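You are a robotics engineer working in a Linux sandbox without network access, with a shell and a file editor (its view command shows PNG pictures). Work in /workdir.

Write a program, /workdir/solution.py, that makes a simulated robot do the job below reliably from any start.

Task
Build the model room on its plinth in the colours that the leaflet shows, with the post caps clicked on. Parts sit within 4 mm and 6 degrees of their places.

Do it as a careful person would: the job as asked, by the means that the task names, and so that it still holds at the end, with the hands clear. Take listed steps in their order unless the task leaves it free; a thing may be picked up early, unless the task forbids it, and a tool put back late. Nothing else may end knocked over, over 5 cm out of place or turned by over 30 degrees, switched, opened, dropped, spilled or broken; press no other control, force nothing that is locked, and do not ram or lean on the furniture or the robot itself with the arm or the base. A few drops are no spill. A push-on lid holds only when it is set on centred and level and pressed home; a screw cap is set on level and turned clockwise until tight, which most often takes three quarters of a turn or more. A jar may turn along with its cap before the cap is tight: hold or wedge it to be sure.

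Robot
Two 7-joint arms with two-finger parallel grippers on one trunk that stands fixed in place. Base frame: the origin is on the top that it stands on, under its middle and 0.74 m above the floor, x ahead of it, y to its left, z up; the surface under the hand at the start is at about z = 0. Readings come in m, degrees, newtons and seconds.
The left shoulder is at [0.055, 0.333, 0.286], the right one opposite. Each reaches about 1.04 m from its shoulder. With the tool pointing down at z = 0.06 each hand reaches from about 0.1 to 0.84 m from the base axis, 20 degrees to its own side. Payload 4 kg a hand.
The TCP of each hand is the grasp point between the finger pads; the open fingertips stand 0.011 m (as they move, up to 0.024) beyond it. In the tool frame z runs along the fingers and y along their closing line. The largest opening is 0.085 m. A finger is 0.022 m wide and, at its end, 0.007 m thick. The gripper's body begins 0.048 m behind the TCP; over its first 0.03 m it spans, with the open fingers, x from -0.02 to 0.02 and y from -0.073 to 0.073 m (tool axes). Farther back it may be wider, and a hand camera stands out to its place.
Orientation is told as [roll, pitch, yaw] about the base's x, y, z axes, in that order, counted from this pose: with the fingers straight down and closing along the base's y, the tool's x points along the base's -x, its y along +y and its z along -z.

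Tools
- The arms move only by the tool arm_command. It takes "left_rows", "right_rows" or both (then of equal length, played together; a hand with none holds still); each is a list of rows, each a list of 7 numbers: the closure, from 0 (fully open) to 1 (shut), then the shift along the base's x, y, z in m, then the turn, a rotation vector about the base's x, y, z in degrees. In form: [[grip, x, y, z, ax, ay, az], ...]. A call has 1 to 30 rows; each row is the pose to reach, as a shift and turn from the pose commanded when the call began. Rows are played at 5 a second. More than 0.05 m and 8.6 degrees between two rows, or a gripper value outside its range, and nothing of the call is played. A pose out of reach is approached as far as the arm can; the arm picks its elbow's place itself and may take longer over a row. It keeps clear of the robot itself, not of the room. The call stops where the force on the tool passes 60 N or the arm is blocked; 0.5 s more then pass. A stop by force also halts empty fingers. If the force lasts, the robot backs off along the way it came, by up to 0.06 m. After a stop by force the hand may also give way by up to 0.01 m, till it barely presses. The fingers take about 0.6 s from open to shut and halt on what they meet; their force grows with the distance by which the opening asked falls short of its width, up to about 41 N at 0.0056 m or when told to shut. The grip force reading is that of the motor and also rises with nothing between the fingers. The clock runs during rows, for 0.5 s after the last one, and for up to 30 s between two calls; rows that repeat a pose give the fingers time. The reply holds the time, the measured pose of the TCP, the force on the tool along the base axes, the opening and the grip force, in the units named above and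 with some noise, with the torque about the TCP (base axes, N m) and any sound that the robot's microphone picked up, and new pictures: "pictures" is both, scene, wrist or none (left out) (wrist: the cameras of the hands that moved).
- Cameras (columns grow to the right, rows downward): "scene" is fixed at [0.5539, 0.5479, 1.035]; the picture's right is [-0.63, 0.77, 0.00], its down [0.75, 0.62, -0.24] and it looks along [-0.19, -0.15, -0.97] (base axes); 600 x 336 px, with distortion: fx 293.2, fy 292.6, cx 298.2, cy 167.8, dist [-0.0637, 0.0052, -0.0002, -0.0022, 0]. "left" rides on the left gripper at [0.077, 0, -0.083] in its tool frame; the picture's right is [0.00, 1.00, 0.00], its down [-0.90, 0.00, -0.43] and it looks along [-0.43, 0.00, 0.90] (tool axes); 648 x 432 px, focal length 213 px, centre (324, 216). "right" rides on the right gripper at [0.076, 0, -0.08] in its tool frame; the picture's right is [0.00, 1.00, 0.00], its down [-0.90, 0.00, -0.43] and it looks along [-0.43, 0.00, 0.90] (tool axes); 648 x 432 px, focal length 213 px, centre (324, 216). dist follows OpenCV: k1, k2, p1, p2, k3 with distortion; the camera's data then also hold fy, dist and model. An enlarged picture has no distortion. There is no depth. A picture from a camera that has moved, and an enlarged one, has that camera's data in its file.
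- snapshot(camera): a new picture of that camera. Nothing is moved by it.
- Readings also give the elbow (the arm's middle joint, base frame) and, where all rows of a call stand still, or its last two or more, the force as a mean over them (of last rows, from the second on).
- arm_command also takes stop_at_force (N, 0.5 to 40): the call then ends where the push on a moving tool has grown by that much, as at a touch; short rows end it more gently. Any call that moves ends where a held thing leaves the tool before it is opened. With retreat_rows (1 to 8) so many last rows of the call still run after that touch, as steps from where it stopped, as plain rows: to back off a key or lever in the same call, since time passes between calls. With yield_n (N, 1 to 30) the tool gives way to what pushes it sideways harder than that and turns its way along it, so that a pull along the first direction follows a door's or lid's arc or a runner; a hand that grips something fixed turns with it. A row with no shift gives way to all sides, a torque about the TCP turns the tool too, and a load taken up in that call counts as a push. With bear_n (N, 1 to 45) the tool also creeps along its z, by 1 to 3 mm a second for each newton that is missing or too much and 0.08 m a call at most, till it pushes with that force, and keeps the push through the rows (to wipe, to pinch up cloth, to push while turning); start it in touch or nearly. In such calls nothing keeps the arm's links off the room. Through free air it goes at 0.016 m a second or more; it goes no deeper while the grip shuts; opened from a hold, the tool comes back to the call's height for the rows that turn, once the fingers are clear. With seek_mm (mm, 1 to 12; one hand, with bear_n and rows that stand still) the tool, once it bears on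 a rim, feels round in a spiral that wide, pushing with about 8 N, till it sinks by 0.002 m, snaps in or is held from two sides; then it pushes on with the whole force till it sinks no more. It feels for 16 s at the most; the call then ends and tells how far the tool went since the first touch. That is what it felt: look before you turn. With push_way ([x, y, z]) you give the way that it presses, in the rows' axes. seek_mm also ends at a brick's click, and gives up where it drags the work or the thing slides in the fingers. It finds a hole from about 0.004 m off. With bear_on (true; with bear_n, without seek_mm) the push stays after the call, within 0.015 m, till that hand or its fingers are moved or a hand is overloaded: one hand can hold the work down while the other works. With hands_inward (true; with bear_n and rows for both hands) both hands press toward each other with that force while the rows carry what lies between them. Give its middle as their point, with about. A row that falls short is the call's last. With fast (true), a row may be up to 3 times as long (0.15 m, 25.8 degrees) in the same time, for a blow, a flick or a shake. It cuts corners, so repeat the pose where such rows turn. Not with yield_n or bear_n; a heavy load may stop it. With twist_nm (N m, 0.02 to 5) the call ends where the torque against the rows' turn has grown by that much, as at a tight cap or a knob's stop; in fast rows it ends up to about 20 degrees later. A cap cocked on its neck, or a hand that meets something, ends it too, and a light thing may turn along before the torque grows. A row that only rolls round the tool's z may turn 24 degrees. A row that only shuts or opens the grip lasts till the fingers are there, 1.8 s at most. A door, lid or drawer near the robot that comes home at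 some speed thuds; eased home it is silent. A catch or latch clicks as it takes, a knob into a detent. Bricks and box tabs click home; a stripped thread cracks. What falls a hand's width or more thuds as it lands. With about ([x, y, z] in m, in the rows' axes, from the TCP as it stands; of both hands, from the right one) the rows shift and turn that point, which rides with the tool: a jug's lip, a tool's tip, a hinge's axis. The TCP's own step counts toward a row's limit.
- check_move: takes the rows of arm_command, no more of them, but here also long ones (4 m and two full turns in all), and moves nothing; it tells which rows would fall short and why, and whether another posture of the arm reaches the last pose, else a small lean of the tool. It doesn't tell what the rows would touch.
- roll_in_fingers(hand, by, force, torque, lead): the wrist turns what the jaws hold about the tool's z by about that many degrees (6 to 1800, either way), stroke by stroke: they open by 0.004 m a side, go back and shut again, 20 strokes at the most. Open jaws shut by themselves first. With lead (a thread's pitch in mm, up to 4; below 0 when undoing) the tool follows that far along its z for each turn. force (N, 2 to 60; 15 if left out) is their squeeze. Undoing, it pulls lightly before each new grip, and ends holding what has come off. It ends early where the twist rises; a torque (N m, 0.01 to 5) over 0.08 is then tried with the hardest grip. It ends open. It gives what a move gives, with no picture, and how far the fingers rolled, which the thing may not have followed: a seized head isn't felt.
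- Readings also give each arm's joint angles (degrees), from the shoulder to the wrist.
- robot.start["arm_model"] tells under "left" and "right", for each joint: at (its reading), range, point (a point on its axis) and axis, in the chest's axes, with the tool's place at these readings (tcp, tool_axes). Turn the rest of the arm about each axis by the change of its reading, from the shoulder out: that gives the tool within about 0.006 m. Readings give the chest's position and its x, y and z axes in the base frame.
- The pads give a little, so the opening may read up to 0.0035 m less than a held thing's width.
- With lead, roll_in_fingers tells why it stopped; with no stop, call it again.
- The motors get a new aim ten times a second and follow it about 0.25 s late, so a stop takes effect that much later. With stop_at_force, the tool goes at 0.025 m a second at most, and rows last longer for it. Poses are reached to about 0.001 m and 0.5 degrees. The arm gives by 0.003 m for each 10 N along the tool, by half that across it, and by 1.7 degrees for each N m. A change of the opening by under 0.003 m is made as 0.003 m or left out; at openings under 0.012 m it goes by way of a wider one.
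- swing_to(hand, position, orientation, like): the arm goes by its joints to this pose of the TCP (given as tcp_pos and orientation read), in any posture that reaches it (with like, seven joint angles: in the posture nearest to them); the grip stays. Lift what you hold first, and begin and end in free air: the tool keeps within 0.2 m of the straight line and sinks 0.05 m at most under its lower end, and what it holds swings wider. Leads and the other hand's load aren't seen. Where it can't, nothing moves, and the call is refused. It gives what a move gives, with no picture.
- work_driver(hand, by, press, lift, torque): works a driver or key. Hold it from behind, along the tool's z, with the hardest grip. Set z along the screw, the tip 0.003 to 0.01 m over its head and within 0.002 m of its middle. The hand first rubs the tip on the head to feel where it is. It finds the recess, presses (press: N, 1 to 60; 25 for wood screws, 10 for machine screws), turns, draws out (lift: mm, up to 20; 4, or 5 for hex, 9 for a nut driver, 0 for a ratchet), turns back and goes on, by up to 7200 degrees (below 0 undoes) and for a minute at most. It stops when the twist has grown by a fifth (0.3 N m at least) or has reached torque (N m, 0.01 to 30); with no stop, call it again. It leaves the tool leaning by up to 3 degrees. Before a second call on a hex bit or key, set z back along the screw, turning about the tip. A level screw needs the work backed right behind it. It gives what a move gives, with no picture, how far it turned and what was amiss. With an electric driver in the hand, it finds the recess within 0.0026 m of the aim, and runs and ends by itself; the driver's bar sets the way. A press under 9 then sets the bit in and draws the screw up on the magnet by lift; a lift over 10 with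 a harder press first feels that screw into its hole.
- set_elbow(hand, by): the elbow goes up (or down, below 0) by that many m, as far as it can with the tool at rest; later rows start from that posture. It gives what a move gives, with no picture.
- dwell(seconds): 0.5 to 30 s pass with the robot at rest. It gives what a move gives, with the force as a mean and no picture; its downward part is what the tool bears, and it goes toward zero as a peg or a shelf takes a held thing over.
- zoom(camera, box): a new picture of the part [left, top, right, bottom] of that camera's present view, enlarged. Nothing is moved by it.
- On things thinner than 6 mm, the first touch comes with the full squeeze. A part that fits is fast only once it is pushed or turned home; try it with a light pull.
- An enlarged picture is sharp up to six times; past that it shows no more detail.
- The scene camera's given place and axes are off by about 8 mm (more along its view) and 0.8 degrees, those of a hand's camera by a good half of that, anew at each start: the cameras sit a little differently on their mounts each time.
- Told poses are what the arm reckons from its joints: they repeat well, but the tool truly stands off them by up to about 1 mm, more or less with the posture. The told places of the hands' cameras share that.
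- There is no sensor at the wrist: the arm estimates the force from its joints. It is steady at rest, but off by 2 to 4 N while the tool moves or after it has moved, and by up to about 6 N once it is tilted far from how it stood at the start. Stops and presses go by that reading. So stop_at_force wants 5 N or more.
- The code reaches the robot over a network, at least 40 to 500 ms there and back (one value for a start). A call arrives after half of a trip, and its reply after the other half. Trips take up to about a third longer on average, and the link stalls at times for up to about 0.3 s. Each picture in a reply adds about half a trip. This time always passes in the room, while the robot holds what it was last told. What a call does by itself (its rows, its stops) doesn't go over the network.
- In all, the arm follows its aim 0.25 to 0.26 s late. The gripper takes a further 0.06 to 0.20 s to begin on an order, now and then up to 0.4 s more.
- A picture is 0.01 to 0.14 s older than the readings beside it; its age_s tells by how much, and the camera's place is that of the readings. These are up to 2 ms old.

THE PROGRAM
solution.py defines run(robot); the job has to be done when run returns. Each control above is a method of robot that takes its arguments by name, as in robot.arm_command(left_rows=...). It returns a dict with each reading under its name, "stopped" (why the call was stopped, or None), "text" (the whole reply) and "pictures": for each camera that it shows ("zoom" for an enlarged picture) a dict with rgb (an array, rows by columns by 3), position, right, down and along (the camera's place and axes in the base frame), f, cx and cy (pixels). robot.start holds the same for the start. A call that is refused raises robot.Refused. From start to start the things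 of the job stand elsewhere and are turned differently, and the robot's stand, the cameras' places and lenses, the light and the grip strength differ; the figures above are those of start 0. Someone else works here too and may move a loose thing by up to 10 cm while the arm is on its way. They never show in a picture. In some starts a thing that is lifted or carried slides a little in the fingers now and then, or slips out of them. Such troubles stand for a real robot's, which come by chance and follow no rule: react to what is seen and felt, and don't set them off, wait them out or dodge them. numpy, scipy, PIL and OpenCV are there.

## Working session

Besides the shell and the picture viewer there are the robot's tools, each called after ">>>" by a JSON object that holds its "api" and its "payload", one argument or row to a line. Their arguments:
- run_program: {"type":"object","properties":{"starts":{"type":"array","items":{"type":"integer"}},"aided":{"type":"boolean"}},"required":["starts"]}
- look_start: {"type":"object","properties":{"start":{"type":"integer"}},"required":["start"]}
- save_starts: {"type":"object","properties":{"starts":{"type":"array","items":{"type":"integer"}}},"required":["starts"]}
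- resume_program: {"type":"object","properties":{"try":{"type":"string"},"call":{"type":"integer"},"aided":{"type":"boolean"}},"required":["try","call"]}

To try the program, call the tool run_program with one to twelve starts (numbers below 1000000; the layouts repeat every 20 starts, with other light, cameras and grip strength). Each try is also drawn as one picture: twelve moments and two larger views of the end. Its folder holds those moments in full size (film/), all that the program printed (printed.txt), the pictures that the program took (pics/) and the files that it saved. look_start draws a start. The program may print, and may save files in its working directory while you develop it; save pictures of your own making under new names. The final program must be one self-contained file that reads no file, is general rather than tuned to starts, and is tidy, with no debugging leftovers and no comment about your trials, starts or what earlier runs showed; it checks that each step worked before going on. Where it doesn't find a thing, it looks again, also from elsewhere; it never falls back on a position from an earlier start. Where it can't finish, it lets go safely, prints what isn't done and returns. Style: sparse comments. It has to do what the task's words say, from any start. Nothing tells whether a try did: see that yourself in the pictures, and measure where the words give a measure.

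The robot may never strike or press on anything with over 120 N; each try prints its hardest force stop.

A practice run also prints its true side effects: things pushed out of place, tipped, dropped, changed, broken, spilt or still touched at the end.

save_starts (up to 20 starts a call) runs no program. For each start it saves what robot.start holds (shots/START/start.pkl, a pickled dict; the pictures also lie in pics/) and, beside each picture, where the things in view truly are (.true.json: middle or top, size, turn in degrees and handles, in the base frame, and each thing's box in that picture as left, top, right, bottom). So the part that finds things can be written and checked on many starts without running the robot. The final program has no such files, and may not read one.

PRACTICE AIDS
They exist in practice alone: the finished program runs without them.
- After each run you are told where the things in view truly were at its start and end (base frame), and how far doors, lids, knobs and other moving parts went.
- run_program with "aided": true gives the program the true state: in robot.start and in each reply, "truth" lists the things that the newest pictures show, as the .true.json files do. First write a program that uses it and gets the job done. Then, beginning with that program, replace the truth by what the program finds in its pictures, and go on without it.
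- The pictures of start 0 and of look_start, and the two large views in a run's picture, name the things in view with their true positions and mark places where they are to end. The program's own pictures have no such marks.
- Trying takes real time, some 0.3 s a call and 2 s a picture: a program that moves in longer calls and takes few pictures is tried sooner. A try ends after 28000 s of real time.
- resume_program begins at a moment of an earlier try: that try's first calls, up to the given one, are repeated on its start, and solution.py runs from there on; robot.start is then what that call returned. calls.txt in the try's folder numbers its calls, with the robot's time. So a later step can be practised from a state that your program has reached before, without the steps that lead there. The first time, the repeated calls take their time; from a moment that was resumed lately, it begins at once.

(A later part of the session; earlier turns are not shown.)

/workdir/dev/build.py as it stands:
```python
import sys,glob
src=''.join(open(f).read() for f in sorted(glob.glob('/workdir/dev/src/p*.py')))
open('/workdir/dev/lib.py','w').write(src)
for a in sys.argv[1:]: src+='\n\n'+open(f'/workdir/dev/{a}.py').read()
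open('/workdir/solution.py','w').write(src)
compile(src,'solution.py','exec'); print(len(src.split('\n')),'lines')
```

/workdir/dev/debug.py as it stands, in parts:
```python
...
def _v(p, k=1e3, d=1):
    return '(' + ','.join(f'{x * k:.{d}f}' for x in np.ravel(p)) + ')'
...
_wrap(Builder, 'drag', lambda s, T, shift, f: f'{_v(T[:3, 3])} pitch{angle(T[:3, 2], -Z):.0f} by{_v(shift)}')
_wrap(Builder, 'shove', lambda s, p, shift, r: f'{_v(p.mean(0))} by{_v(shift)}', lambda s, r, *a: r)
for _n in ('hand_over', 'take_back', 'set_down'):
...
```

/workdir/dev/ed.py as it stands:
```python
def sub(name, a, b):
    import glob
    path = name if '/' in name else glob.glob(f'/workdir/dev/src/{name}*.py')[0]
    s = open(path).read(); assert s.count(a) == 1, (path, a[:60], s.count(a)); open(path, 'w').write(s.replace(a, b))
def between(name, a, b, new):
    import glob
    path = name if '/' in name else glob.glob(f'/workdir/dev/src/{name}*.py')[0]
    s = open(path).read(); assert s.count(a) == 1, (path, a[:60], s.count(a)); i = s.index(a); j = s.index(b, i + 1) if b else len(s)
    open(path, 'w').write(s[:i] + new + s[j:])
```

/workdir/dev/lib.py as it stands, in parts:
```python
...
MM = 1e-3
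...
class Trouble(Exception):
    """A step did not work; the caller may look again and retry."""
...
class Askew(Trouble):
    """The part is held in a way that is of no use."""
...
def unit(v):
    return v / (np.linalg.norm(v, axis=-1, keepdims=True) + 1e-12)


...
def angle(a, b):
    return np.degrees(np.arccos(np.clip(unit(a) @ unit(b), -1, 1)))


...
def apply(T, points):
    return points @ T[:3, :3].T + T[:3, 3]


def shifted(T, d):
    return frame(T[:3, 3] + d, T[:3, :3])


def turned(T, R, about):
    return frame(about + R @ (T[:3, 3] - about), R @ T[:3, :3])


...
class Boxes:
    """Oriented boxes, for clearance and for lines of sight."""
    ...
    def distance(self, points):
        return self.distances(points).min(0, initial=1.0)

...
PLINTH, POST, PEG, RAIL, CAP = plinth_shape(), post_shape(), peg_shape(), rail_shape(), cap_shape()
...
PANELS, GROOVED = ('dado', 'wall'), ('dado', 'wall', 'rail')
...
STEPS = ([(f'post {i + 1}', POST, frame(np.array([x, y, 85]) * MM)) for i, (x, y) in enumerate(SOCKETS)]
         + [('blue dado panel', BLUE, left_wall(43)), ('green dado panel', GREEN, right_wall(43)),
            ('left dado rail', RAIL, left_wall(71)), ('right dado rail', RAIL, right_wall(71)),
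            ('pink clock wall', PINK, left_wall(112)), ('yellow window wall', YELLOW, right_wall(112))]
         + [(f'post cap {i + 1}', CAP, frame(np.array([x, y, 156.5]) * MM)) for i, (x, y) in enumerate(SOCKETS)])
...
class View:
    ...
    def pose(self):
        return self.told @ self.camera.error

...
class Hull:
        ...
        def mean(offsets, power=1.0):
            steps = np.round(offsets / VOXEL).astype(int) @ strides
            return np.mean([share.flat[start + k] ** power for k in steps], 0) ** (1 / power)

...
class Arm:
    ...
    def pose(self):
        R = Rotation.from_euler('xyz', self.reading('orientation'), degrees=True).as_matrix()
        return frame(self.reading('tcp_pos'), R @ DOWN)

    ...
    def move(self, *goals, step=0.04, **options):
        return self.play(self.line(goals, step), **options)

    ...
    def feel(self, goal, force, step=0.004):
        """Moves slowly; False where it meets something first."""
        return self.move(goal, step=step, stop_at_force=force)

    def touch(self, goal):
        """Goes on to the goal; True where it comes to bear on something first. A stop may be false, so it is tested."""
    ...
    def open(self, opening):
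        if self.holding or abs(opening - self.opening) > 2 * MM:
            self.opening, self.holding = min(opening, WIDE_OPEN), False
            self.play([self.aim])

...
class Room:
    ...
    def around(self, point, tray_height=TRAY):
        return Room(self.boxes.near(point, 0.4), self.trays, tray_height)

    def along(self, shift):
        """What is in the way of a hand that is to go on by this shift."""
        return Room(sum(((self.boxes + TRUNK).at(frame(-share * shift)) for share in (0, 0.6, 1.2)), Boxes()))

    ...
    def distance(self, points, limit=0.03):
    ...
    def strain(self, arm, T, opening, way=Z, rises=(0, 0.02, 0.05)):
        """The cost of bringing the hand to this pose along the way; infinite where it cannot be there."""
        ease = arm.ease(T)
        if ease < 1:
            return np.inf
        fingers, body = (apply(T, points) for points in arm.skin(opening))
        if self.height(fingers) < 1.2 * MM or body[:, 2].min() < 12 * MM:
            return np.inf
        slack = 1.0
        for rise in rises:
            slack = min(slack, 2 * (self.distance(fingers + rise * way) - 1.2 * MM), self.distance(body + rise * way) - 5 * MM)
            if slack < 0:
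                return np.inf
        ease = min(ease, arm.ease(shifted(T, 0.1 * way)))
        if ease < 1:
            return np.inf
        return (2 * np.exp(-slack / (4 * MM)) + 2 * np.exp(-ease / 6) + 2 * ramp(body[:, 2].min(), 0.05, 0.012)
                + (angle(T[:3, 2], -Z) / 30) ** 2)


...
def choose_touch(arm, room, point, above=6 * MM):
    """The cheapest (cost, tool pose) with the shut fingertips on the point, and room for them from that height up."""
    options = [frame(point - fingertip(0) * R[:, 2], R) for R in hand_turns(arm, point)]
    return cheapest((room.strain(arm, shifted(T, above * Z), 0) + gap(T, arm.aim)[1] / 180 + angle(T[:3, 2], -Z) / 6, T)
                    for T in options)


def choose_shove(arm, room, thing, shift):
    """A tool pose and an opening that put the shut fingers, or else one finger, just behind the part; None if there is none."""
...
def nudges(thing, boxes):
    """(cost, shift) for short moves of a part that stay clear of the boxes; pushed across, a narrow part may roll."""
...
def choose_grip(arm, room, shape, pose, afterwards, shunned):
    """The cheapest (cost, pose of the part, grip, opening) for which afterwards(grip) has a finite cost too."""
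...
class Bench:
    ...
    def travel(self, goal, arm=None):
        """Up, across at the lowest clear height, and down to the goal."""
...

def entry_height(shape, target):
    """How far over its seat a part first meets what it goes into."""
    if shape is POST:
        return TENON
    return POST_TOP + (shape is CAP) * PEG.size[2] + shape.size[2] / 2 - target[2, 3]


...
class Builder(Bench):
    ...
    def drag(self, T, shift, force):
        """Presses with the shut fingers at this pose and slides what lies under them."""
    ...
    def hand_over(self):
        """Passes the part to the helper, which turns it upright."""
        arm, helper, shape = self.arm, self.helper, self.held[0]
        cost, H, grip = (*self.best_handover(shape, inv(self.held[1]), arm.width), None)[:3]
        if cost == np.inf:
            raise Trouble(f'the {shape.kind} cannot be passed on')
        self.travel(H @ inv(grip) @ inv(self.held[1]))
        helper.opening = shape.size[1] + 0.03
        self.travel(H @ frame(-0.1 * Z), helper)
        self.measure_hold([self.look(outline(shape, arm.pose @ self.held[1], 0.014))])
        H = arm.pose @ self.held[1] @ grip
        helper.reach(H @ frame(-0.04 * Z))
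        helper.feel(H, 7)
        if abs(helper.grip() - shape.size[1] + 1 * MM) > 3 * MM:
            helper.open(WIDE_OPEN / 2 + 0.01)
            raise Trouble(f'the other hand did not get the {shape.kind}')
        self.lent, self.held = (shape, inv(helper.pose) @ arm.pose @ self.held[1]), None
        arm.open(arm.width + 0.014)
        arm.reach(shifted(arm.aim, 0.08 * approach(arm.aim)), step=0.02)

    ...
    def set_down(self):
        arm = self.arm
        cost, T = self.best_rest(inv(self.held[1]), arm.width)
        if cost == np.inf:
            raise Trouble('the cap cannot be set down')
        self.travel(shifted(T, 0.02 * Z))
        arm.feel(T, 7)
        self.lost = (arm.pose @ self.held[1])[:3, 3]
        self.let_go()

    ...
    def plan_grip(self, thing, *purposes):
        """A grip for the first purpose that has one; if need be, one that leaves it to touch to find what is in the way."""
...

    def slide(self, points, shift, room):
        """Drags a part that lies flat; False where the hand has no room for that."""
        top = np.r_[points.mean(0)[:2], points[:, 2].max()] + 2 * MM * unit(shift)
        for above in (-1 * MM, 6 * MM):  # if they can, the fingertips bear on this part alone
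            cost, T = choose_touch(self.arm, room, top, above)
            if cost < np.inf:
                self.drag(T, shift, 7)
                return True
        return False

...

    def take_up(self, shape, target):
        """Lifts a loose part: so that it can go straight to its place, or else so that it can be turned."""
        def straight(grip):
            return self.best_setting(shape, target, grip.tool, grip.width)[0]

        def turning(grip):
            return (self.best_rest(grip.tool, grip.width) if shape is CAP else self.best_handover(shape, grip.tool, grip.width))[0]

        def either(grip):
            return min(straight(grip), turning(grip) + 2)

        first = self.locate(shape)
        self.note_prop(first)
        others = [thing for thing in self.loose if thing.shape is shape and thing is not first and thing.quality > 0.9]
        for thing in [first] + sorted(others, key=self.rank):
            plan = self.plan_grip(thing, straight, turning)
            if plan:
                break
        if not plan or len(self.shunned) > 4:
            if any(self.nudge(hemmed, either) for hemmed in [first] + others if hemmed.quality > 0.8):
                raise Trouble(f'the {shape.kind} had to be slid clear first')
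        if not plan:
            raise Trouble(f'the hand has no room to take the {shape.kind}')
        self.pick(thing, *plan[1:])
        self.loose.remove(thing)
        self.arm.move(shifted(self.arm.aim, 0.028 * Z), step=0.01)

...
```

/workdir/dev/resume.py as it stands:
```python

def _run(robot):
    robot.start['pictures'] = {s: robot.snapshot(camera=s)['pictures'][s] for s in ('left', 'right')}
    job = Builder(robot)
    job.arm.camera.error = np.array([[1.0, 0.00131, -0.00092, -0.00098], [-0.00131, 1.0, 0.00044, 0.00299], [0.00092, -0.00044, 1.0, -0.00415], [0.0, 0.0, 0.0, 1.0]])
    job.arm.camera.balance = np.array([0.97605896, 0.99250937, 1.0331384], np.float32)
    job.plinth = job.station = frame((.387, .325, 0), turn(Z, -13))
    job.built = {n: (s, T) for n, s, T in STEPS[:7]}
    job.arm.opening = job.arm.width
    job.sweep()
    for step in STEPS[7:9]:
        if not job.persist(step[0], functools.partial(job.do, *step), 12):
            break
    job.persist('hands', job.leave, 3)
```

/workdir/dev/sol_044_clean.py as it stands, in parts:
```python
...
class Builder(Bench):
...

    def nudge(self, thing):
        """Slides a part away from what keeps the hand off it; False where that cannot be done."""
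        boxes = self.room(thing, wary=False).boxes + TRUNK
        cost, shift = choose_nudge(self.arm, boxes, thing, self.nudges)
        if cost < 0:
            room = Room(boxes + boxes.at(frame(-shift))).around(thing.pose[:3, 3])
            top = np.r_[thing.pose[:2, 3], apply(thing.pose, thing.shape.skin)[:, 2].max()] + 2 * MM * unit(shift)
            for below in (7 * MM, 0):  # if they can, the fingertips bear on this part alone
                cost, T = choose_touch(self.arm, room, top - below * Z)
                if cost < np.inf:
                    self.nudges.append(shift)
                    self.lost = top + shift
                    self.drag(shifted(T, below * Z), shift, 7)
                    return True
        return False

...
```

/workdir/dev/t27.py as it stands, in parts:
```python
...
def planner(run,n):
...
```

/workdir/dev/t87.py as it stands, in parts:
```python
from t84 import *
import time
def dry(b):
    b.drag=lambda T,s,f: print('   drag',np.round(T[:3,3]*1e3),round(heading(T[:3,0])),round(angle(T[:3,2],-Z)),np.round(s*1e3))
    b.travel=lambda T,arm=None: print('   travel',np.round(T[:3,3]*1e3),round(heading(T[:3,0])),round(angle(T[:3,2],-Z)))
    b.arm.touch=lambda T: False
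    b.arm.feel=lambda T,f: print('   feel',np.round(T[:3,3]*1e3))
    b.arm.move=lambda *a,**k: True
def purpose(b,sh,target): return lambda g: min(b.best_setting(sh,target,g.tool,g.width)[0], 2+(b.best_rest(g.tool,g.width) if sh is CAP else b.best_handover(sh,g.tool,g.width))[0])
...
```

```bash
cd /workdir/dev && python3 - <<'EOF'
from ed import *
sub('p5','''        slack = 1.0
        for rise in rises:
            slack = min(slack, 2 * (self.distance(fingers + rise * way) - 1.2 * MM), self.distance(body + rise * way) - 5 * MM)
''','''        slack, margin = 1.0, (5 if self.tray_height else 2) * MM
        for rise in rises:
            slack = min(slack, 2 * (self.distance(fingers + rise * way) - 1.2 * MM), self.distance(body + rise * way) - margin)
''')
sub('p5','for share in (0, 0.6, 1.2)), Boxes()))','for share in (0, 0.7, 1.4)), Boxes()))')
between('p7','''    def slide(self''','''    def take_up(''','''    def slide(self, thing, shift, room):
        """Drags a part that lies flat; False where the hand has no room for that."""
        points = apply(thing.pose, thing.shape.skin)
        top = np.r_[points.mean(0)[:2], points[:, 2].max()] + 2 * MM * unit(shift)
        for above in (-1 * MM, 6 * MM):  # if they can, the fingertips bear on this part alone
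            cost, T = choose_touch(self.arm, room.along(shift), top, above)
            if cost < np.inf:
                self.drag(T, shift, 7)
                return True
        return False

    def shove(self, thing, shift, room):
        """Pushes a part from behind; False where the hand has no room for that."""
        arm, stroke = self.arm, choose_shove(self.arm, room, thing, shift)
        if stroke is None:
            return False
        T, arm.opening = stroke
        over = (apply(thing.pose, thing.shape.skin)[:, 2].max() - T[2, 3] + 0.036) * Z
        self.travel(shifted(T, over))
        if not arm.touch(T):
            arm.feel(shifted(T, shift + 8 * MM * unit(shift)), 12)
            arm.move(shifted(arm.aim, -5 * MM * unit(shift)))
        arm.move(shifted(arm.aim, over), step=0.01)
        return True

    def nudge(self, thing, purpose):
        """Moves a part to where the hand can take it, or else toward open space; False where there is no such move."""
        points, room = apply(thing.pose, thing.shape.skin), self.room(thing, wary=False).around(thing.pose[:3, 3], 0.0)
        lying, upright, options = np.ptp(points[:, 2]) < 0.035, thing.pose[2, 2] > 0.98, []
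        for cost, shift in nudges(thing, room.boxes):
            lengthwise = abs(unit(shift) @ thing.pose[:3, 0]) > 0.9
            if lying or (lengthwise if thing.shape.kind in PANELS else not upright):
                plan = choose_grip(self.arm, room, thing.shape, shifted(thing.pose, shift), purpose, ())
                if plan or lying or not upright:
                    cost += plan[0] if plan else 30 - 300 * room.boxes.distance(points + shift).mean()
                    for extra, push in ((0, self.shove), (3, self.slide))[:1 + lying]:
                        tries = sum(push == before and angle(shift, way) < 45 for before, way in self.nudged)
                        options.append((cost + extra + 6 * tries, push, shift))
        for _, push, shift in sorted(options, key=lambda option: option[0]):
            if push(thing, shift, room):
                self.nudged.append((push, shift))
                self.lost, self.shunned = thing.pose[:3, 3] + shift, []
                return True
        return False

''')
sub('p7','''        for thing in [first] + sorted(others, key=self.rank):
            plan = self.plan_grip(thing, straight, turning)
            if plan:
                break
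''','''        for purposes, thing in itertools.product(((straight, turning), (anyhow,)), [first] + sorted(others, key=self.rank)):
            plan = self.plan_grip(thing, *purposes)
            if plan:
                break
''')
sub('p7','''        def either(grip):
            return min(straight(grip), turning(grip) + 2)
''','''        def anyhow(grip):
            return min(straight(grip), turning(grip) + 2, 12)
''')
sub('p7','self.nudge(hemmed, either)','self.nudge(hemmed, anyhow)')
sub('p7','''"""Lifts a loose part: so that it can go straight to its place, or else so that it can be turned."""''','''"""Lifts a loose part: so that it can go straight to its place, or else be turned, or at least be laid in the open."""''')
sub('p7',"raise Trouble(f'the {shape.kind} cannot be passed on')","raise Askew(f'the {shape.kind} cannot be passed on')")
sub('p7',"raise Trouble('the cap cannot be set down')","raise Askew('the cap cannot be set down')")
sub('./debug.py',"lambda s, p, shift, r: f'{_v(p.mean(0))} by{_v(shift)}'","lambda s, t, shift, r: f'{_v(t.pose[:3, 3])} by{_v(shift)}'")
EOF
sed -i 's/from t84 import \*/from t84 import */' t87.py
cat > t96.py <<'EOF'
from t87 import *
for run,n,k in (('046_start4',172,3),('046_start1',391,6),('046_start1',425,6),('041_start317',248,5)):
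    b,th=planner(run,n); sh=th.shape; dry(b); b.loose=[t for t in b.loose if t.pose[2,3]<.1 or t.shape is not RAIL]
    pur=purpose(b,sh,STEPS[k][2]); p=b.plan_grip(th,pur); print(run,n,'plan',p and (round(p[0],1),np.round(p[2].tool[:3,3]*1e3)))
    t=time.time()
    for i in range(3): b.nudge(th,lambda g:min(12,pur(g)))
    print(round(time.time()-t,1))
EOF
python3 build.py; python3 t96.py; cat mkresume.py; sed -n 137,156p ../runs/046_start6/log.txt | cut -c1-170
```

```text
2225 lines
046_start4 172 plan None
   travel [425. 307.  65.] -75 0
   feel [454. 269.  50.]
   drag [415. 243.  52.] -149 12 [ 25. -31.   0.]
   travel [476. 299.  65.] 135 0
   feel [431. 263.  38.]
11.4
046_start1 391 plan None
   travel [329. 361.  73.] 0 0
   feel [334. 388.  46.]
   drag [331. 337.  61.] -105 0 [ 7. 39.  0.]
   travel [329. 361.  73.] 0 0
   feel [334. 388.  46.]
36.1
046_start1 425 plan (np.float64(9.2), array([ 43., -26.,   0.]))
   drag [335. 347.  58.] 90 0 [25. -4.  0.]
   drag [334. 349.  58.] -105 0 [ 3. 20.  0.]
   drag [335. 347.  58.] 90 0 [25. -4.  0.]
115.3
041_start317 248 plan None
   travel [448. 681.  59.] 177 24
   feel [448. 648.  38.]
   travel [448. 681.  59.] 177 24
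   feel [448. 648.  38.]
   travel [448. 681.  59.] 177 24
   feel [448. 648.  38.]
111.2
# mkresume.py RUN CALL [last step index] : solution.py = debug build that goes on from that moment (hands must be empty)
import sys,pickle,subprocess,numpy as np
run,call=sys.argv[1],int(sys.argv[2]); last=int(sys.argv[3]) if len(sys.argv)>3 else 12
m=[m for m in pickle.load(open(f'/workdir/runs/{run}/meta.pkl','rb')) if m['n']>call][0]
L=lambda a:f'np.array({np.array(a).tolist()})'
open('/workdir/dev/resume.py','w').write(f'''
def _run(robot):
    robot.start['pictures'] = {{s: robot.snapshot(camera=s)['pictures'][s] for s in ('left', 'right')}}
    job = Builder(robot)
    if {m['side']=='right'}: job.arm, job.helper = job.helper, job.arm
    job.arm.camera.error, job.arm.camera.balance = {L(m['error'])}, {L(m['balance'])}.astype(np.float32)
    job.plinth = job.station = {L(m['plinth'])}
    job.built = {{n: (s, T) for n, s, T in STEPS if n in {m['built']}}}
    job.arm.opening = job.arm.width
    job.sweep()
    for step in STEPS[:{last}]:
        if step[0] not in job.built and not job.persist(step[0], functools.partial(job.do, *step), 12):
            break
    job.persist('hands', job.leave, 3)
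''')
subprocess.run(['python3','/workdir/dev/build.py','debug','resume'])
[385]  STRESS drop at (403,329,100)
[385]  !! do Dropped('the part slipped out of the fingers')
[388] do =========== right dado rail t=802 cpu=173
[394]  inspect -> 
       rail/whi q0.70 s0.69 n343 (411.5,346.8,43.8)y-112.8t87.8 true(403,329,52)y67t21
[394]  pick rail/whi q0.70 s0.69 n343 (411.5,346.8,43.8)y-112.8t87.8 true(403,329,52)y67t21 grip(-48,-18,0) pitch90 cost2.0 open30
[399]  pick -> w0.012
[400]  hand_over 
[404]   measure_hold -> rail/whi q0.66 s0.56 n76 (381.1,156.0,266.0)y-89.6t90.0 true(380,174,281)y-90t1 hold(38.8,-0.9,40.2)(-22.8,114.5,114.7)
[408]   !! hand_over Trouble('the other hand did not get the rail')
[412] do =========== right dado rail t=864 cpu=186
[412]  hand_over 
[415]   measure_hold -> rail/whi q0.72 s0.61 n74 (380.0,155.7,278.3)y-89.9t90.0 true(379,176,292)y-90t16 hold(37.3,-0.9,41.8)(-15.0,119.3,119.5)
[419]   !! hand_over Trouble('the other hand did not get the rail')
[423] put_aside left
[461] put_aside -> (382.5,796.7,0.0)
[461] do =========== right dado rail t=928 cpu=186
[467]  inspect -> 
       rail/whi q1.07 s0.88 n364 (396.5,815.7,6.2)y55.3t0.0 true(396,816,7)y55t0
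[467]  pick rail/whi q1.07 s0.88 n364 (396.5,815.7,6.2)y55.3t0.0 true(396,816,7)y55t0 grip(0,0,19) pitch0 cost0.1 open28
```

```bash
cd /workdir/dev && python3 - <<'EOF'
from ed import *
sub('p7','''        def anyhow(grip):
            return min(straight(grip), turning(grip) + 2, 12)

''','')
sub('p7','''def entry_height(''','''def anyhow(grip):
    """The cost of what comes after a grip that only has to get a part into the open."""
    return 0.0


def entry_height(''')
sub('p7','self.nudge(hemmed, anyhow)','self.nudge(hemmed)')
sub('p7','def nudge(self, thing, purpose):','def nudge(self, thing):')
sub('p7','shifted(thing.pose, shift), purpose, ())','shifted(thing.pose, shift), anyhow, ())')
EOF
sed -i 's/b.nudge(th,lambda g:min(12,pur(g)))/b.nudge(th)/; s/range(3)/range(2)/' t96.py; python3 build.py; python3 t96.py; python3 mkresume.py 046_start4 166 4; sed -n 165,168p ../runs/046_start4/calls.txt
```

```text
2227 lines
046_start4 172 plan None
   travel [425. 307.  65.] -75 0
   feel [454. 269.  50.]
   drag [415. 243.  52.] -149 12 [ 25. -31.   0.]
6.2
046_start1 391 plan None
   travel [329. 361.  73.] 0 0
   feel [334. 388.  46.]
   drag [331. 337.  61.] -105 0 [ 7. 39.  0.]
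12.4
046_start1 425 plan (np.float64(9.2), array([ 43., -26.,   0.]))
   drag [335. 347.  58.] 90 0 [25. -4.  0.]
   drag [334. 349.  58.] -105 0 [ 3. 20.  0.]
35.5
041_start317 248 plan None
   travel [448. 681.  59.] 177 24
   feel [448. 648.  38.]
   travel [448. 681.  59.] 177 24
   feel [448. 648.  38.]
59.3
2377 lines
165 352.7 s arm_command
166 353.7 s arm_command
167 356.9 s arm_command
168 357.0 s zoom
```

>>> {"api": "resume_program", "payload": {
  "try": "046_start4",
  "call": 166,
  "aided": true
}}

```text
start 4: the program ran to its end; ended at 584 s after 103 calls; force stops 0; side effects: none; picture: runs/047_start4/film.png
truly, at the start (base frame, m): model plinth middle [0.366, 0.36, 0.011], turned -138.0 degrees; grooved post middle [0.28, 0.536, 0.085], turned 90.0 degrees; grooved post middle [0.28, 0.59, 0.085], turned 90.0 degrees; grooved post middle [0.28, 0.644, 0.085], turned 90.0 degrees; green dado panel middle [0.403, 0.077, 0.029], turned 85.0 degrees; blue dado panel middle [0.447, 0.073, 0.029], turned 85.0 degrees; dado rail middle [0.395, 0.59, 0.015], turned 90.0 degrees; dado rail middle [0.44, 0.59, 0.015], turned 90.0 degrees; yellow window wall middle [0.272, 0.088, 0.042], turned 85.0 degrees; pink clock wall middle [0.359, 0.08, 0.042], turned 85.0 degrees; post cap middle [0.34, 0.534, 0.017], turned 90.0 degrees; post cap middle [0.34, 0.59, 0.017], turned 90.0 degrees; post cap middle [0.34, 0.646, 0.017], turned 90.0 degrees; grey window wall middle [0.316, 0.084, 0.042], turned 85.0 degrees; wall panel rack middle [0.359, 0.08, 0.01], turned 85.0 degrees; post rack middle [0.355, 0.59, 0.014], turned 90.0 degrees
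truly, at the end (base frame, m): model plinth middle [0.366, 0.36, 0.011], turned -138.0 degrees; grooved post middle [0.361, 0.258, 0.08], turned 132.0 degrees; grooved post middle [0.371, 0.462, 0.08], turned 42.0 degrees; grooved post middle [0.468, 0.355, 0.08], turned -48.0 degrees; green dado panel middle [0.404, 0.076, 0.029], turned 85.0 degrees; blue dado panel middle [0.419, 0.409, 0.043], turned -48.0 degrees; dado rail middle [0.395, 0.59, 0.015], turned 90.0 degrees; dado rail middle [0.44, 0.59, 0.015], turned 90.0 degrees; yellow window wall middle [0.272, 0.087, 0.042], turned 85.0 degrees; pink clock wall middle [0.36, 0.08, 0.042], turned 85.0 degrees; post cap middle [0.34, 0.534, 0.017], turned 90.0 degrees; post cap middle [0.34, 0.59, 0.017], turned 90.0 degrees; post cap middle [0.34, 0.646, 0.017], turned 90.0 degrees; dose collar middle [0.23, -0.255, 0.007], turned 90.0 degrees; plunger knob middle [0.227, -0.18, 0.013], turned 90.0 degrees; grey window wall middle [0.316, 0.084, 0.042], turned 85.0 degrees
blue dado panel: the dado had to be slid clear first
blue dado panel: the dado had to be slid clear first
```

```bash
cd /workdir && ls runs | tail -3 && wc -l solution.py dev/src/* | tail -9 && grep -v "cap/gol\|measure_\|sweep" runs/047_start4/log.txt | cut -c1-170 | head -40
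```

```text
046_start8
046_start9
047_start4
  2376 solution.py
   196 dev/src/p1_geometry.py
   182 dev/src/p2_parts.py
   465 dev/src/p3_vision.py
   274 dev/src/p4_arm.py
   208 dev/src/p5_plan.py
   279 dev/src/p6_job.py
   622 dev/src/p7_build.py
  4602 total
[14] do =========== blue dado panel t=369 cpu=23
[20]  inspect -> 
       dado/blu q1.17 s0.91 n370 (409.0,245.6,14.0)y38.5t55.4 true(409,245,14)y-142t54
[20]  shove (409.0,245.6,14.0) by(24.9,-31.3,0.0)
[25]  shove -> True
[25]  !! do Trouble('the dado had to be slid clear first')
[28] do =========== blue dado panel t=428 cpu=34
[34]  inspect -> 
       dado/blu q1.10 s0.90 n366 (411.5,240.7,3.0)y40.4t90.0 true(411,240,3)y-140t90
[34]  shove (411.5,240.7,3.0) by(-38.1,-32.4,0.0)
[39]  shove -> True
[39]  !! do Trouble('the dado had to be slid clear first')
[42] do =========== blue dado panel t=473 cpu=54
[48]  inspect -> 
       dado/blu q1.10 s0.92 n326 (379.6,215.6,2.7)y39.8t90.0 true(379,215,3)y-140t90
[48]  pick dado/blu q1.10 s0.92 n326 (379.6,215.6,2.7)y39.8t90.0 true(379,215,3)y-140t90 grip(-41,-23,0) pitch90 cost9.7 open58
[53]  pick -> w0.0415
[54]  hand_over 
[62]  hand_over -> w0.0553 0.006
[62]  take_back 
[63]   pick (381.0,153.4,279.7) true(380,153,281)y-90t0 grip(0,0,20) pitch0 cost1.2 open22
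[69]   pick -> w0.006
[70]  take_back -> w0.006 0.026
[85]  slide_in -> True tcp(420.0,410.0,87.3) seat(420.4,409.8,63.2) (0.024,) true(420,410,67)y-48t0
[93]  find_in_place -> off(-0.2,-0.7,0.0)t0.4 seat(419.7,409.2,43.1) true(419,409,43)y-48t0
[99]  press_home -> -0.1 clicks0 true(419,409,43)y-48t0
```

```bash
cd /workdir && cp -r dev/src dev/src_047
cd dev && python3 mkresume.py 046_start1 385 7; sed -n 384,387p ../runs/046_start1/calls.txt
```

```text
2377 lines
384 879.8 s arm_command
385 881.1 s arm_command
386 885.1 s arm_command
387 885.3 s zoom
```

>>> {"api": "resume_program", "payload": {
  "try": "046_start1",
  "call": 385,
  "aided": true
}}

```text
start 1: the program ran to its end; ended at 1385 s after 186 calls; force stops 2, the hardest at 79 N; side effects: none; picture: runs/048_start1/film.png
truly, at the start (base frame, m): model plinth middle [0.246, 0.408, 0.011], turned -180.0 degrees; grooved post middle [0.17, 0.214, 0.085], turned -90.0 degrees; grooved post middle [0.17, 0.16, 0.085], turned -90.0 degrees; grooved post middle [0.17, 0.106, 0.085], turned -90.0 degrees; green dado panel middle [0.031, 0.638, 0.029], turned -86.0 degrees; blue dado panel middle [-0.013, 0.635, 0.029], turned -86.0 degrees; dado rail middle [0.055, 0.16, 0.015], turned -90.0 degrees; dado rail middle [0.01, 0.16, 0.015], turned -90.0 degrees; yellow window wall middle [0.162, 0.647, 0.042], turned -86.0 degrees; pink clock wall middle [0.074, 0.641, 0.042], turned -86.0 degrees; post cap middle [0.11, 0.216, 0.017], turned -90.0 degrees; teal t-shirt middle [0.383, 0.6, 0.032], its own corners (two of the hem, then the upper outer ends) [[0.304, 0.595, 0.001], [0.376, 0.604, 0.001], [0.432, 0.501, 0.001], [0.328, 0.676, 0.001]], the middle of its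 top edge [0.467, 0.577, 0.005], 20% lying open; folded teal t-shirt middle [0.33, 0.025, 0.031], turned -89.0 degrees; folded teal t-shirt middle [0.34, 0.029, 0.01], turned -91.0 degrees; leaflet middle [0.647, 0.355, 0.133], turned -92.0 degrees; roller sleeve middle [0.325, -0.175, 0.051], turned -90.0 degrees
truly, at the end (base frame, m): model plinth middle [0.355, 0.379, 0.011], turned 178.0 degrees; grooved post middle [0.431, 0.448, 0.08], turned -92.0 degrees; grooved post middle [0.281, 0.31, 0.08], turned -2.0 degrees; grooved post middle [0.424, 0.304, 0.08], turned -93.0 degrees; green dado panel middle [0.353, 0.307, 0.043], turned 178.0 degrees; blue dado panel middle [0.428, 0.375, 0.043], turned 87.0 degrees; dado rail middle [0.428, 0.376, 0.071], turned 88.0 degrees; dado rail middle [0.331, 0.335, 0.029], turned -10.0 degrees; yellow window wall middle [0.163, 0.647, 0.042], turned -86.0 degrees; pink clock wall middle [0.075, 0.641, 0.042], turned -86.0 degrees; post cap middle [0.111, 0.216, 0.017], turned -90.0 degrees; roller frame middle [0.362, -0.39, 0.093], turned 0.0 degrees; roller sleeve middle [0.325, -0.175, 0.051], turned -90.0 degrees; flanged roller hub middle [0.305, -0.29, 0.009], turned -90.0 degrees; roller cage middle [0.235, -0.22, 0.024], turned -90.0 degrees; leaflet middle [0.664, -0.39, 0.133], turned -90.0 degrees
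right dado rail: the left hand did not get where it was sent
right dado rail: the left hand did not get where it was sent
right dado rail: the left hand did not get where it was sent
right dado rail: the left hand did not get where it was sent
right dado rail: the left hand did not get where it was sent
right dado rail: the left hand did not get where it was sent
right dado rail: the left hand did not get where it was sent
right dado rail: the left hand did not get where it was sent
right dado rail: the left hand did not get where it was sent
right dado rail: the left hand did not get where it was sent
right dado rail: the left hand did not get where it was sent
right dado rail: the left hand did not get where it was sent
```

```bash
cd /workdir && head -24 runs/048_start1/log.txt | cut -c1-230; head -50 runs/048_start1/moves.txt | cut -c1-200
```

```text
[14] sweep -> wall/ye0.78(163,647) rail/wh0.69(653,71) wall/pi0.66(7,657) rail/wh0.62(616,456) rail/wh0.58(615,162) rail/wh0.49(608,403) rail/wh0.48(292,26) rail/wh0.47(613,187) rail/wh0.42(605,231) cap/go0.40(118,652) rail/wh0.40
[14] do =========== right dado rail t=897 cpu=19
[21]  inspect -> 
       rail/whi q0.67 s0.56 n242 (615.0,456.2,4.3)y90.2t90.0 true(428,376,71)y88t0
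       rail/whi q0.62 s0.54 n311 (614.1,399.5,11.7)y89.8t90.0 true(428,376,71)y88t0
[21]  pick rail/whi q0.67 s0.56 n242 (615.0,456.2,4.3)y90.2t90.0 true(428,376,71)y88t0 grip(45,-21,0) pitch90 cost2.6 open30
[23]   !! pick Trouble('the left hand did not get where it was sent')
[26] do =========== right dado rail t=952 cpu=27
[26]   untwist left [-15.7  41.9   3.4  66.7  -2.5  71.2 108.8]
[29]   untwist -> [-1.320e+01 -8.000e-01  2.000e+00  9.920e+01 -1.000e-01  8.140e+01
  1.051e+02]
[35]  inspect -> 
       rail/whi q0.71 s0.61 n179 (615.1,456.2,5.5)y90.0t90.0 true(428,376,71)y88t0
       rail/whi q0.86 s0.74 n193 (614.8,399.0,4.9)y89.7t90.0 true(428,376,71)y88t0
[35]  pick rail/whi q0.71 s0.61 n179 (615.1,456.2,5.5)y90.0t90.0 true(428,376,71)y88t0 grip(45,-21,0) pitch90 cost2.6 open30
[37]   !! pick Trouble('the left hand did not get where it was sent')
[40] do =========== right dado rail t=995 cpu=38
[40]   untwist left [-17.5  40.3   0.4  71.1  -1.1  65.7 108.4]
[43]   untwist -> [-16.1  -0.7  -0.8  99.2  -0.7  78.7 105.5]
[49]  inspect -> 
       rail/whi q0.75 s0.66 n230 (615.0,457.3,3.4)y90.1t90.0 true(428,376,71)y88t0
[49]  pick rail/whi q0.75 s0.66 n230 (615.0,457.3,3.4)y90.1t90.0 true(428,376,71)y88t0 grip(0,-23,0) pitch90 cost1.5 open30
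[51]   !! pick Trouble('the left hand did not get where it was sent')
[54] do =========== right dado rail t=1033 cpu=45
[1] arm l  (276.2,117.0,260.0) F (0.8,0.2,-0.1) w 0.0267   J(34,3,-11,112,1,65,-1)
[3] arm l  (414.2,154.6,259.6) F (0.0,0.4,-0.1) w 0.0267   J(25,15,-2,98,1,67,-1)
[5] arm l  (360.8,285.8,260.0) F (-0.2,-0.5,-1.0) w 0.0267   J(13,3,6,113,-0,64,1)
[7] arm l  (449.8,396.3,259.8) F (-0.8,0.6,-0.9) w 0.0267   J(4,15,18,99,-5,67,6)
[9] arm l  (329.6,471.0,260.0) F (0.2,-0.3,-0.7) w 0.0267   J(-4,2,25,114,-1,64,2)
[11] arm l  (336.1,612.7,259.7) F (0.1,-0.3,-0.2) w 0.0267   J(-19,16,34,99,-10,68,11)
[13] arm l  (195.2,602.9,259.8) F (0.7,-1.2,-1.0) w 0.0267   J(-24,2,42,114,-2,64,4)
[15] arm l  (597.6,462.6,259.8) F (2.5,-0.9,-2.2) w 0.0267   J(-12,36,3,65,-2,80,110)
[16] arm l  (615.9,456.1,205.5) F (0.6,-1.0,-1.3) w 0.0267   J(-12,40,2,68,-1,73,116)
[18] arm l  (616.2,456.0,205.3) F (0.4,0.4,-1.1) w 0.0267   J(1,42,28,68,-19,75,13)
[20] arm l  (615.8,456.5,204.8) F (-0.4,-0.7,-1.3) w 0.0267   J(13,48,55,69,-38,82,-90)
[22] arm l  (615.6,489.1,205.3) F (0.4,-0.2,-0.7) w 0.03   J(-7,42,18,66,-12,75,54)
[23] arm l  (611.0,503.4,67.6) F (-24.6,-2.5,40.2) w 0.028   J(-16,48,4,79,-4,51,111)
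[24] arm r  (359.4,-330.0,330.6) F (1.0,-0.2,-0.9) w 0.0853   J(20,-2,20,104,0,78,120)
[25] arm l  (603.8,504.5,61.7) F (-4.8,-0.8,0.6) w 0.0368   J(-16,48,3,80,-4,50,111)
[26] arm l  (614.5,501.2,188.6) F (-0.6,-0.4,-1.8) w 0.0372   J(-16,42,3,67,-2,71,109)
[27] arm l  (614.8,500.6,350.2) F (0.6,-0.5,-1.1) w 0.0368   J(-16,40,3,41,-2,99,108)
[28] arm l  (355.4,408.8,351.1) F (1.2,0.4,-1.1) w 0.0368   J(-13,-1,2,99,-0,81,105)
[29] swi l hand=left posi=[0.35622885160292606, 0.40850246506274185, 0.3513040515904512] orie=[-0.29999999999929433, 0.09999999999929406, 90.1] like=[-15.0, 0.0, 0.0, 99.20087194806736, 0.0, 81.359276
[30] arm l  (615.6,455.9,205.3) F (-0.4,-0.5,-1.5) w 0.0372   J(-13,40,-1,68,0,72,115)
[32] arm l  (615.0,455.5,205.2) F (0.1,0.9,0.2) w 0.0368   J(0,41,26,68,-18,74,12)
[34] arm l  (614.6,456.3,204.8) F (1.6,-0.4,0.8) w 0.0372   J(12,47,53,69,-36,81,-91)
[36] arm l  (614.8,489.1,204.6) F (-0.8,-0.5,-0.3) w 0.03   J(-8,41,17,66,-12,74,54)
[37] arm l  (612.4,502.3,69.6) F (-24.5,-4.7,39.5) w 0.028   J(-17,48,2,78,-2,52,109)
[38] arm r  (359.8,-329.5,329.7) F (-0.7,-0.3,1.0) w 0.0853   J(20,-1,20,104,1,78,119)
[39] arm l  (608.1,502.3,68.7) F (-5.2,0.5,-1.0) w 0.0372   J(-17,48,1,80,-2,50,110)
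[40] arm l  (614.6,500.9,183.2) F (-0.1,1.1,-1.9) w 0.0372   J(-18,40,0,71,-1,66,108)
[41] arm l  (614.9,501.2,349.9) F (1.0,0.3,-1.0) w 0.0372   J(-18,37,-0,46,-1,94,108)
[42] arm l  (370.7,409.1,351.2) F (0.8,0.5,-1.6) w 0.0372   J(-16,-1,-1,99,-1,79,106)
[43] swi l hand=left posi=[0.3708063069694459, 0.4095509770697743, 0.35172396829357777] orie=[-2.999999999999998, -0.09999999999999377, 89.89999999999901] like=[-15.0, 0.0, 0.0, 99.20087194806736, 0.0
[44] arm l  (614.7,399.5,206.0) F (-0.5,-0.4,-0.3) w 0.0372   J(-9,39,-4,70,2,72,113)
[46] arm l  (614.8,398.8,204.6) F (-0.8,0.3,-1.4) w 0.0372   J(5,39,24,71,-15,73,11)
[48] arm l  (614.9,399.3,204.6) F (0.2,-1.1,-0.7) w 0.0372   J(18,45,50,72,-34,78,-92)
[50] arm l  (614.3,442.2,205.4) F (-0.9,-1.0,-1.1) w 0.0304   J(-5,39,13,69,-8,73,54)
[51] arm l  (610.3,459.0,66.6) F (-28.0,-2.6,41.6) w 0.028   J(-14,47,-1,81,0,49,103)
[52] arm r  (360.1,-330.4,329.7) F (-2.6,-0.6,0.9) w 0.0853   J(20,-1,20,104,1,78,119)
[53] arm l  (606.3,458.8,65.4) F (-6.3,-0.6,-0.6) w 0.0372   J(-14,46,-1,83,0,48,104)
[54] arm l  (614.8,457.2,183.7) F (-0.2,-0.3,-1.0) w 0.0372   J(-14,39,-2,74,1,64,103)
[55] arm l  (614.7,456.7,350.4) F (0.7,-1.1,-0.4) w 0.0372   J(-15,35,-3,50,1,92,102)
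[56] arm l  (374.1,398.3,351.4) F (0.6,1.0,0.1) w 0.0372   J(-18,-1,-4,99,-1,78,103)
[57] swi l hand=left posi=[0.37409121560187825, 0.3979654938793407, 0.3517522391453512] orie=[-3.0999999999992984, -7.124442486478278e-13, 89.99999999999999] like=[-12.856489463954816, 0.0, 0.0, 99.20
[58] arm l  (615.6,456.9,206.1) F (-0.2,0.0,-0.5) w 0.0372   J(-13,40,-1,68,1,73,115)
[60] arm l  (614.7,457.3,203.9) F (0.8,-0.6,-0.1) w 0.0372   J(0,41,26,69,-17,74,12)
[62] arm l  (615.0,456.9,204.8) F (-0.1,0.8,-0.6) w 0.0372   J(12,47,53,69,-36,80,-90)
[64] arm l  (614.7,456.8,204.5) F (0.9,0.5,1.0) w 0.0304   J(-4,40,17,69,-11,73,50)
[65] arm l  (611.8,457.4,69.2) F (-27.0,-2.1,44.2) w 0.0284   J(-13,47,1,81,-2,50,105)
[66] arm r  (360.1,-330.4,329.7) F (-1.9,-1.4,1.3) w 0.0853   J(20,-1,20,104,1,78,119)
[67] arm l  (608.7,457.5,67.9) F (-31.3,-1.7,43.6) w 0.0351   J(-13,46,1,83,-2,48,105)
[68] arm l  (615.1,456.1,180.2) F (0.2,-0.2,-1.1) w 0.0377   J(-12,41,2,70,-2,69,104)
[69] arm l  (614.6,456.3,350.3) F (-0.9,-0.4,-1.3) w 0.0377   J(-12,37,2,45,-1,97,104)
```

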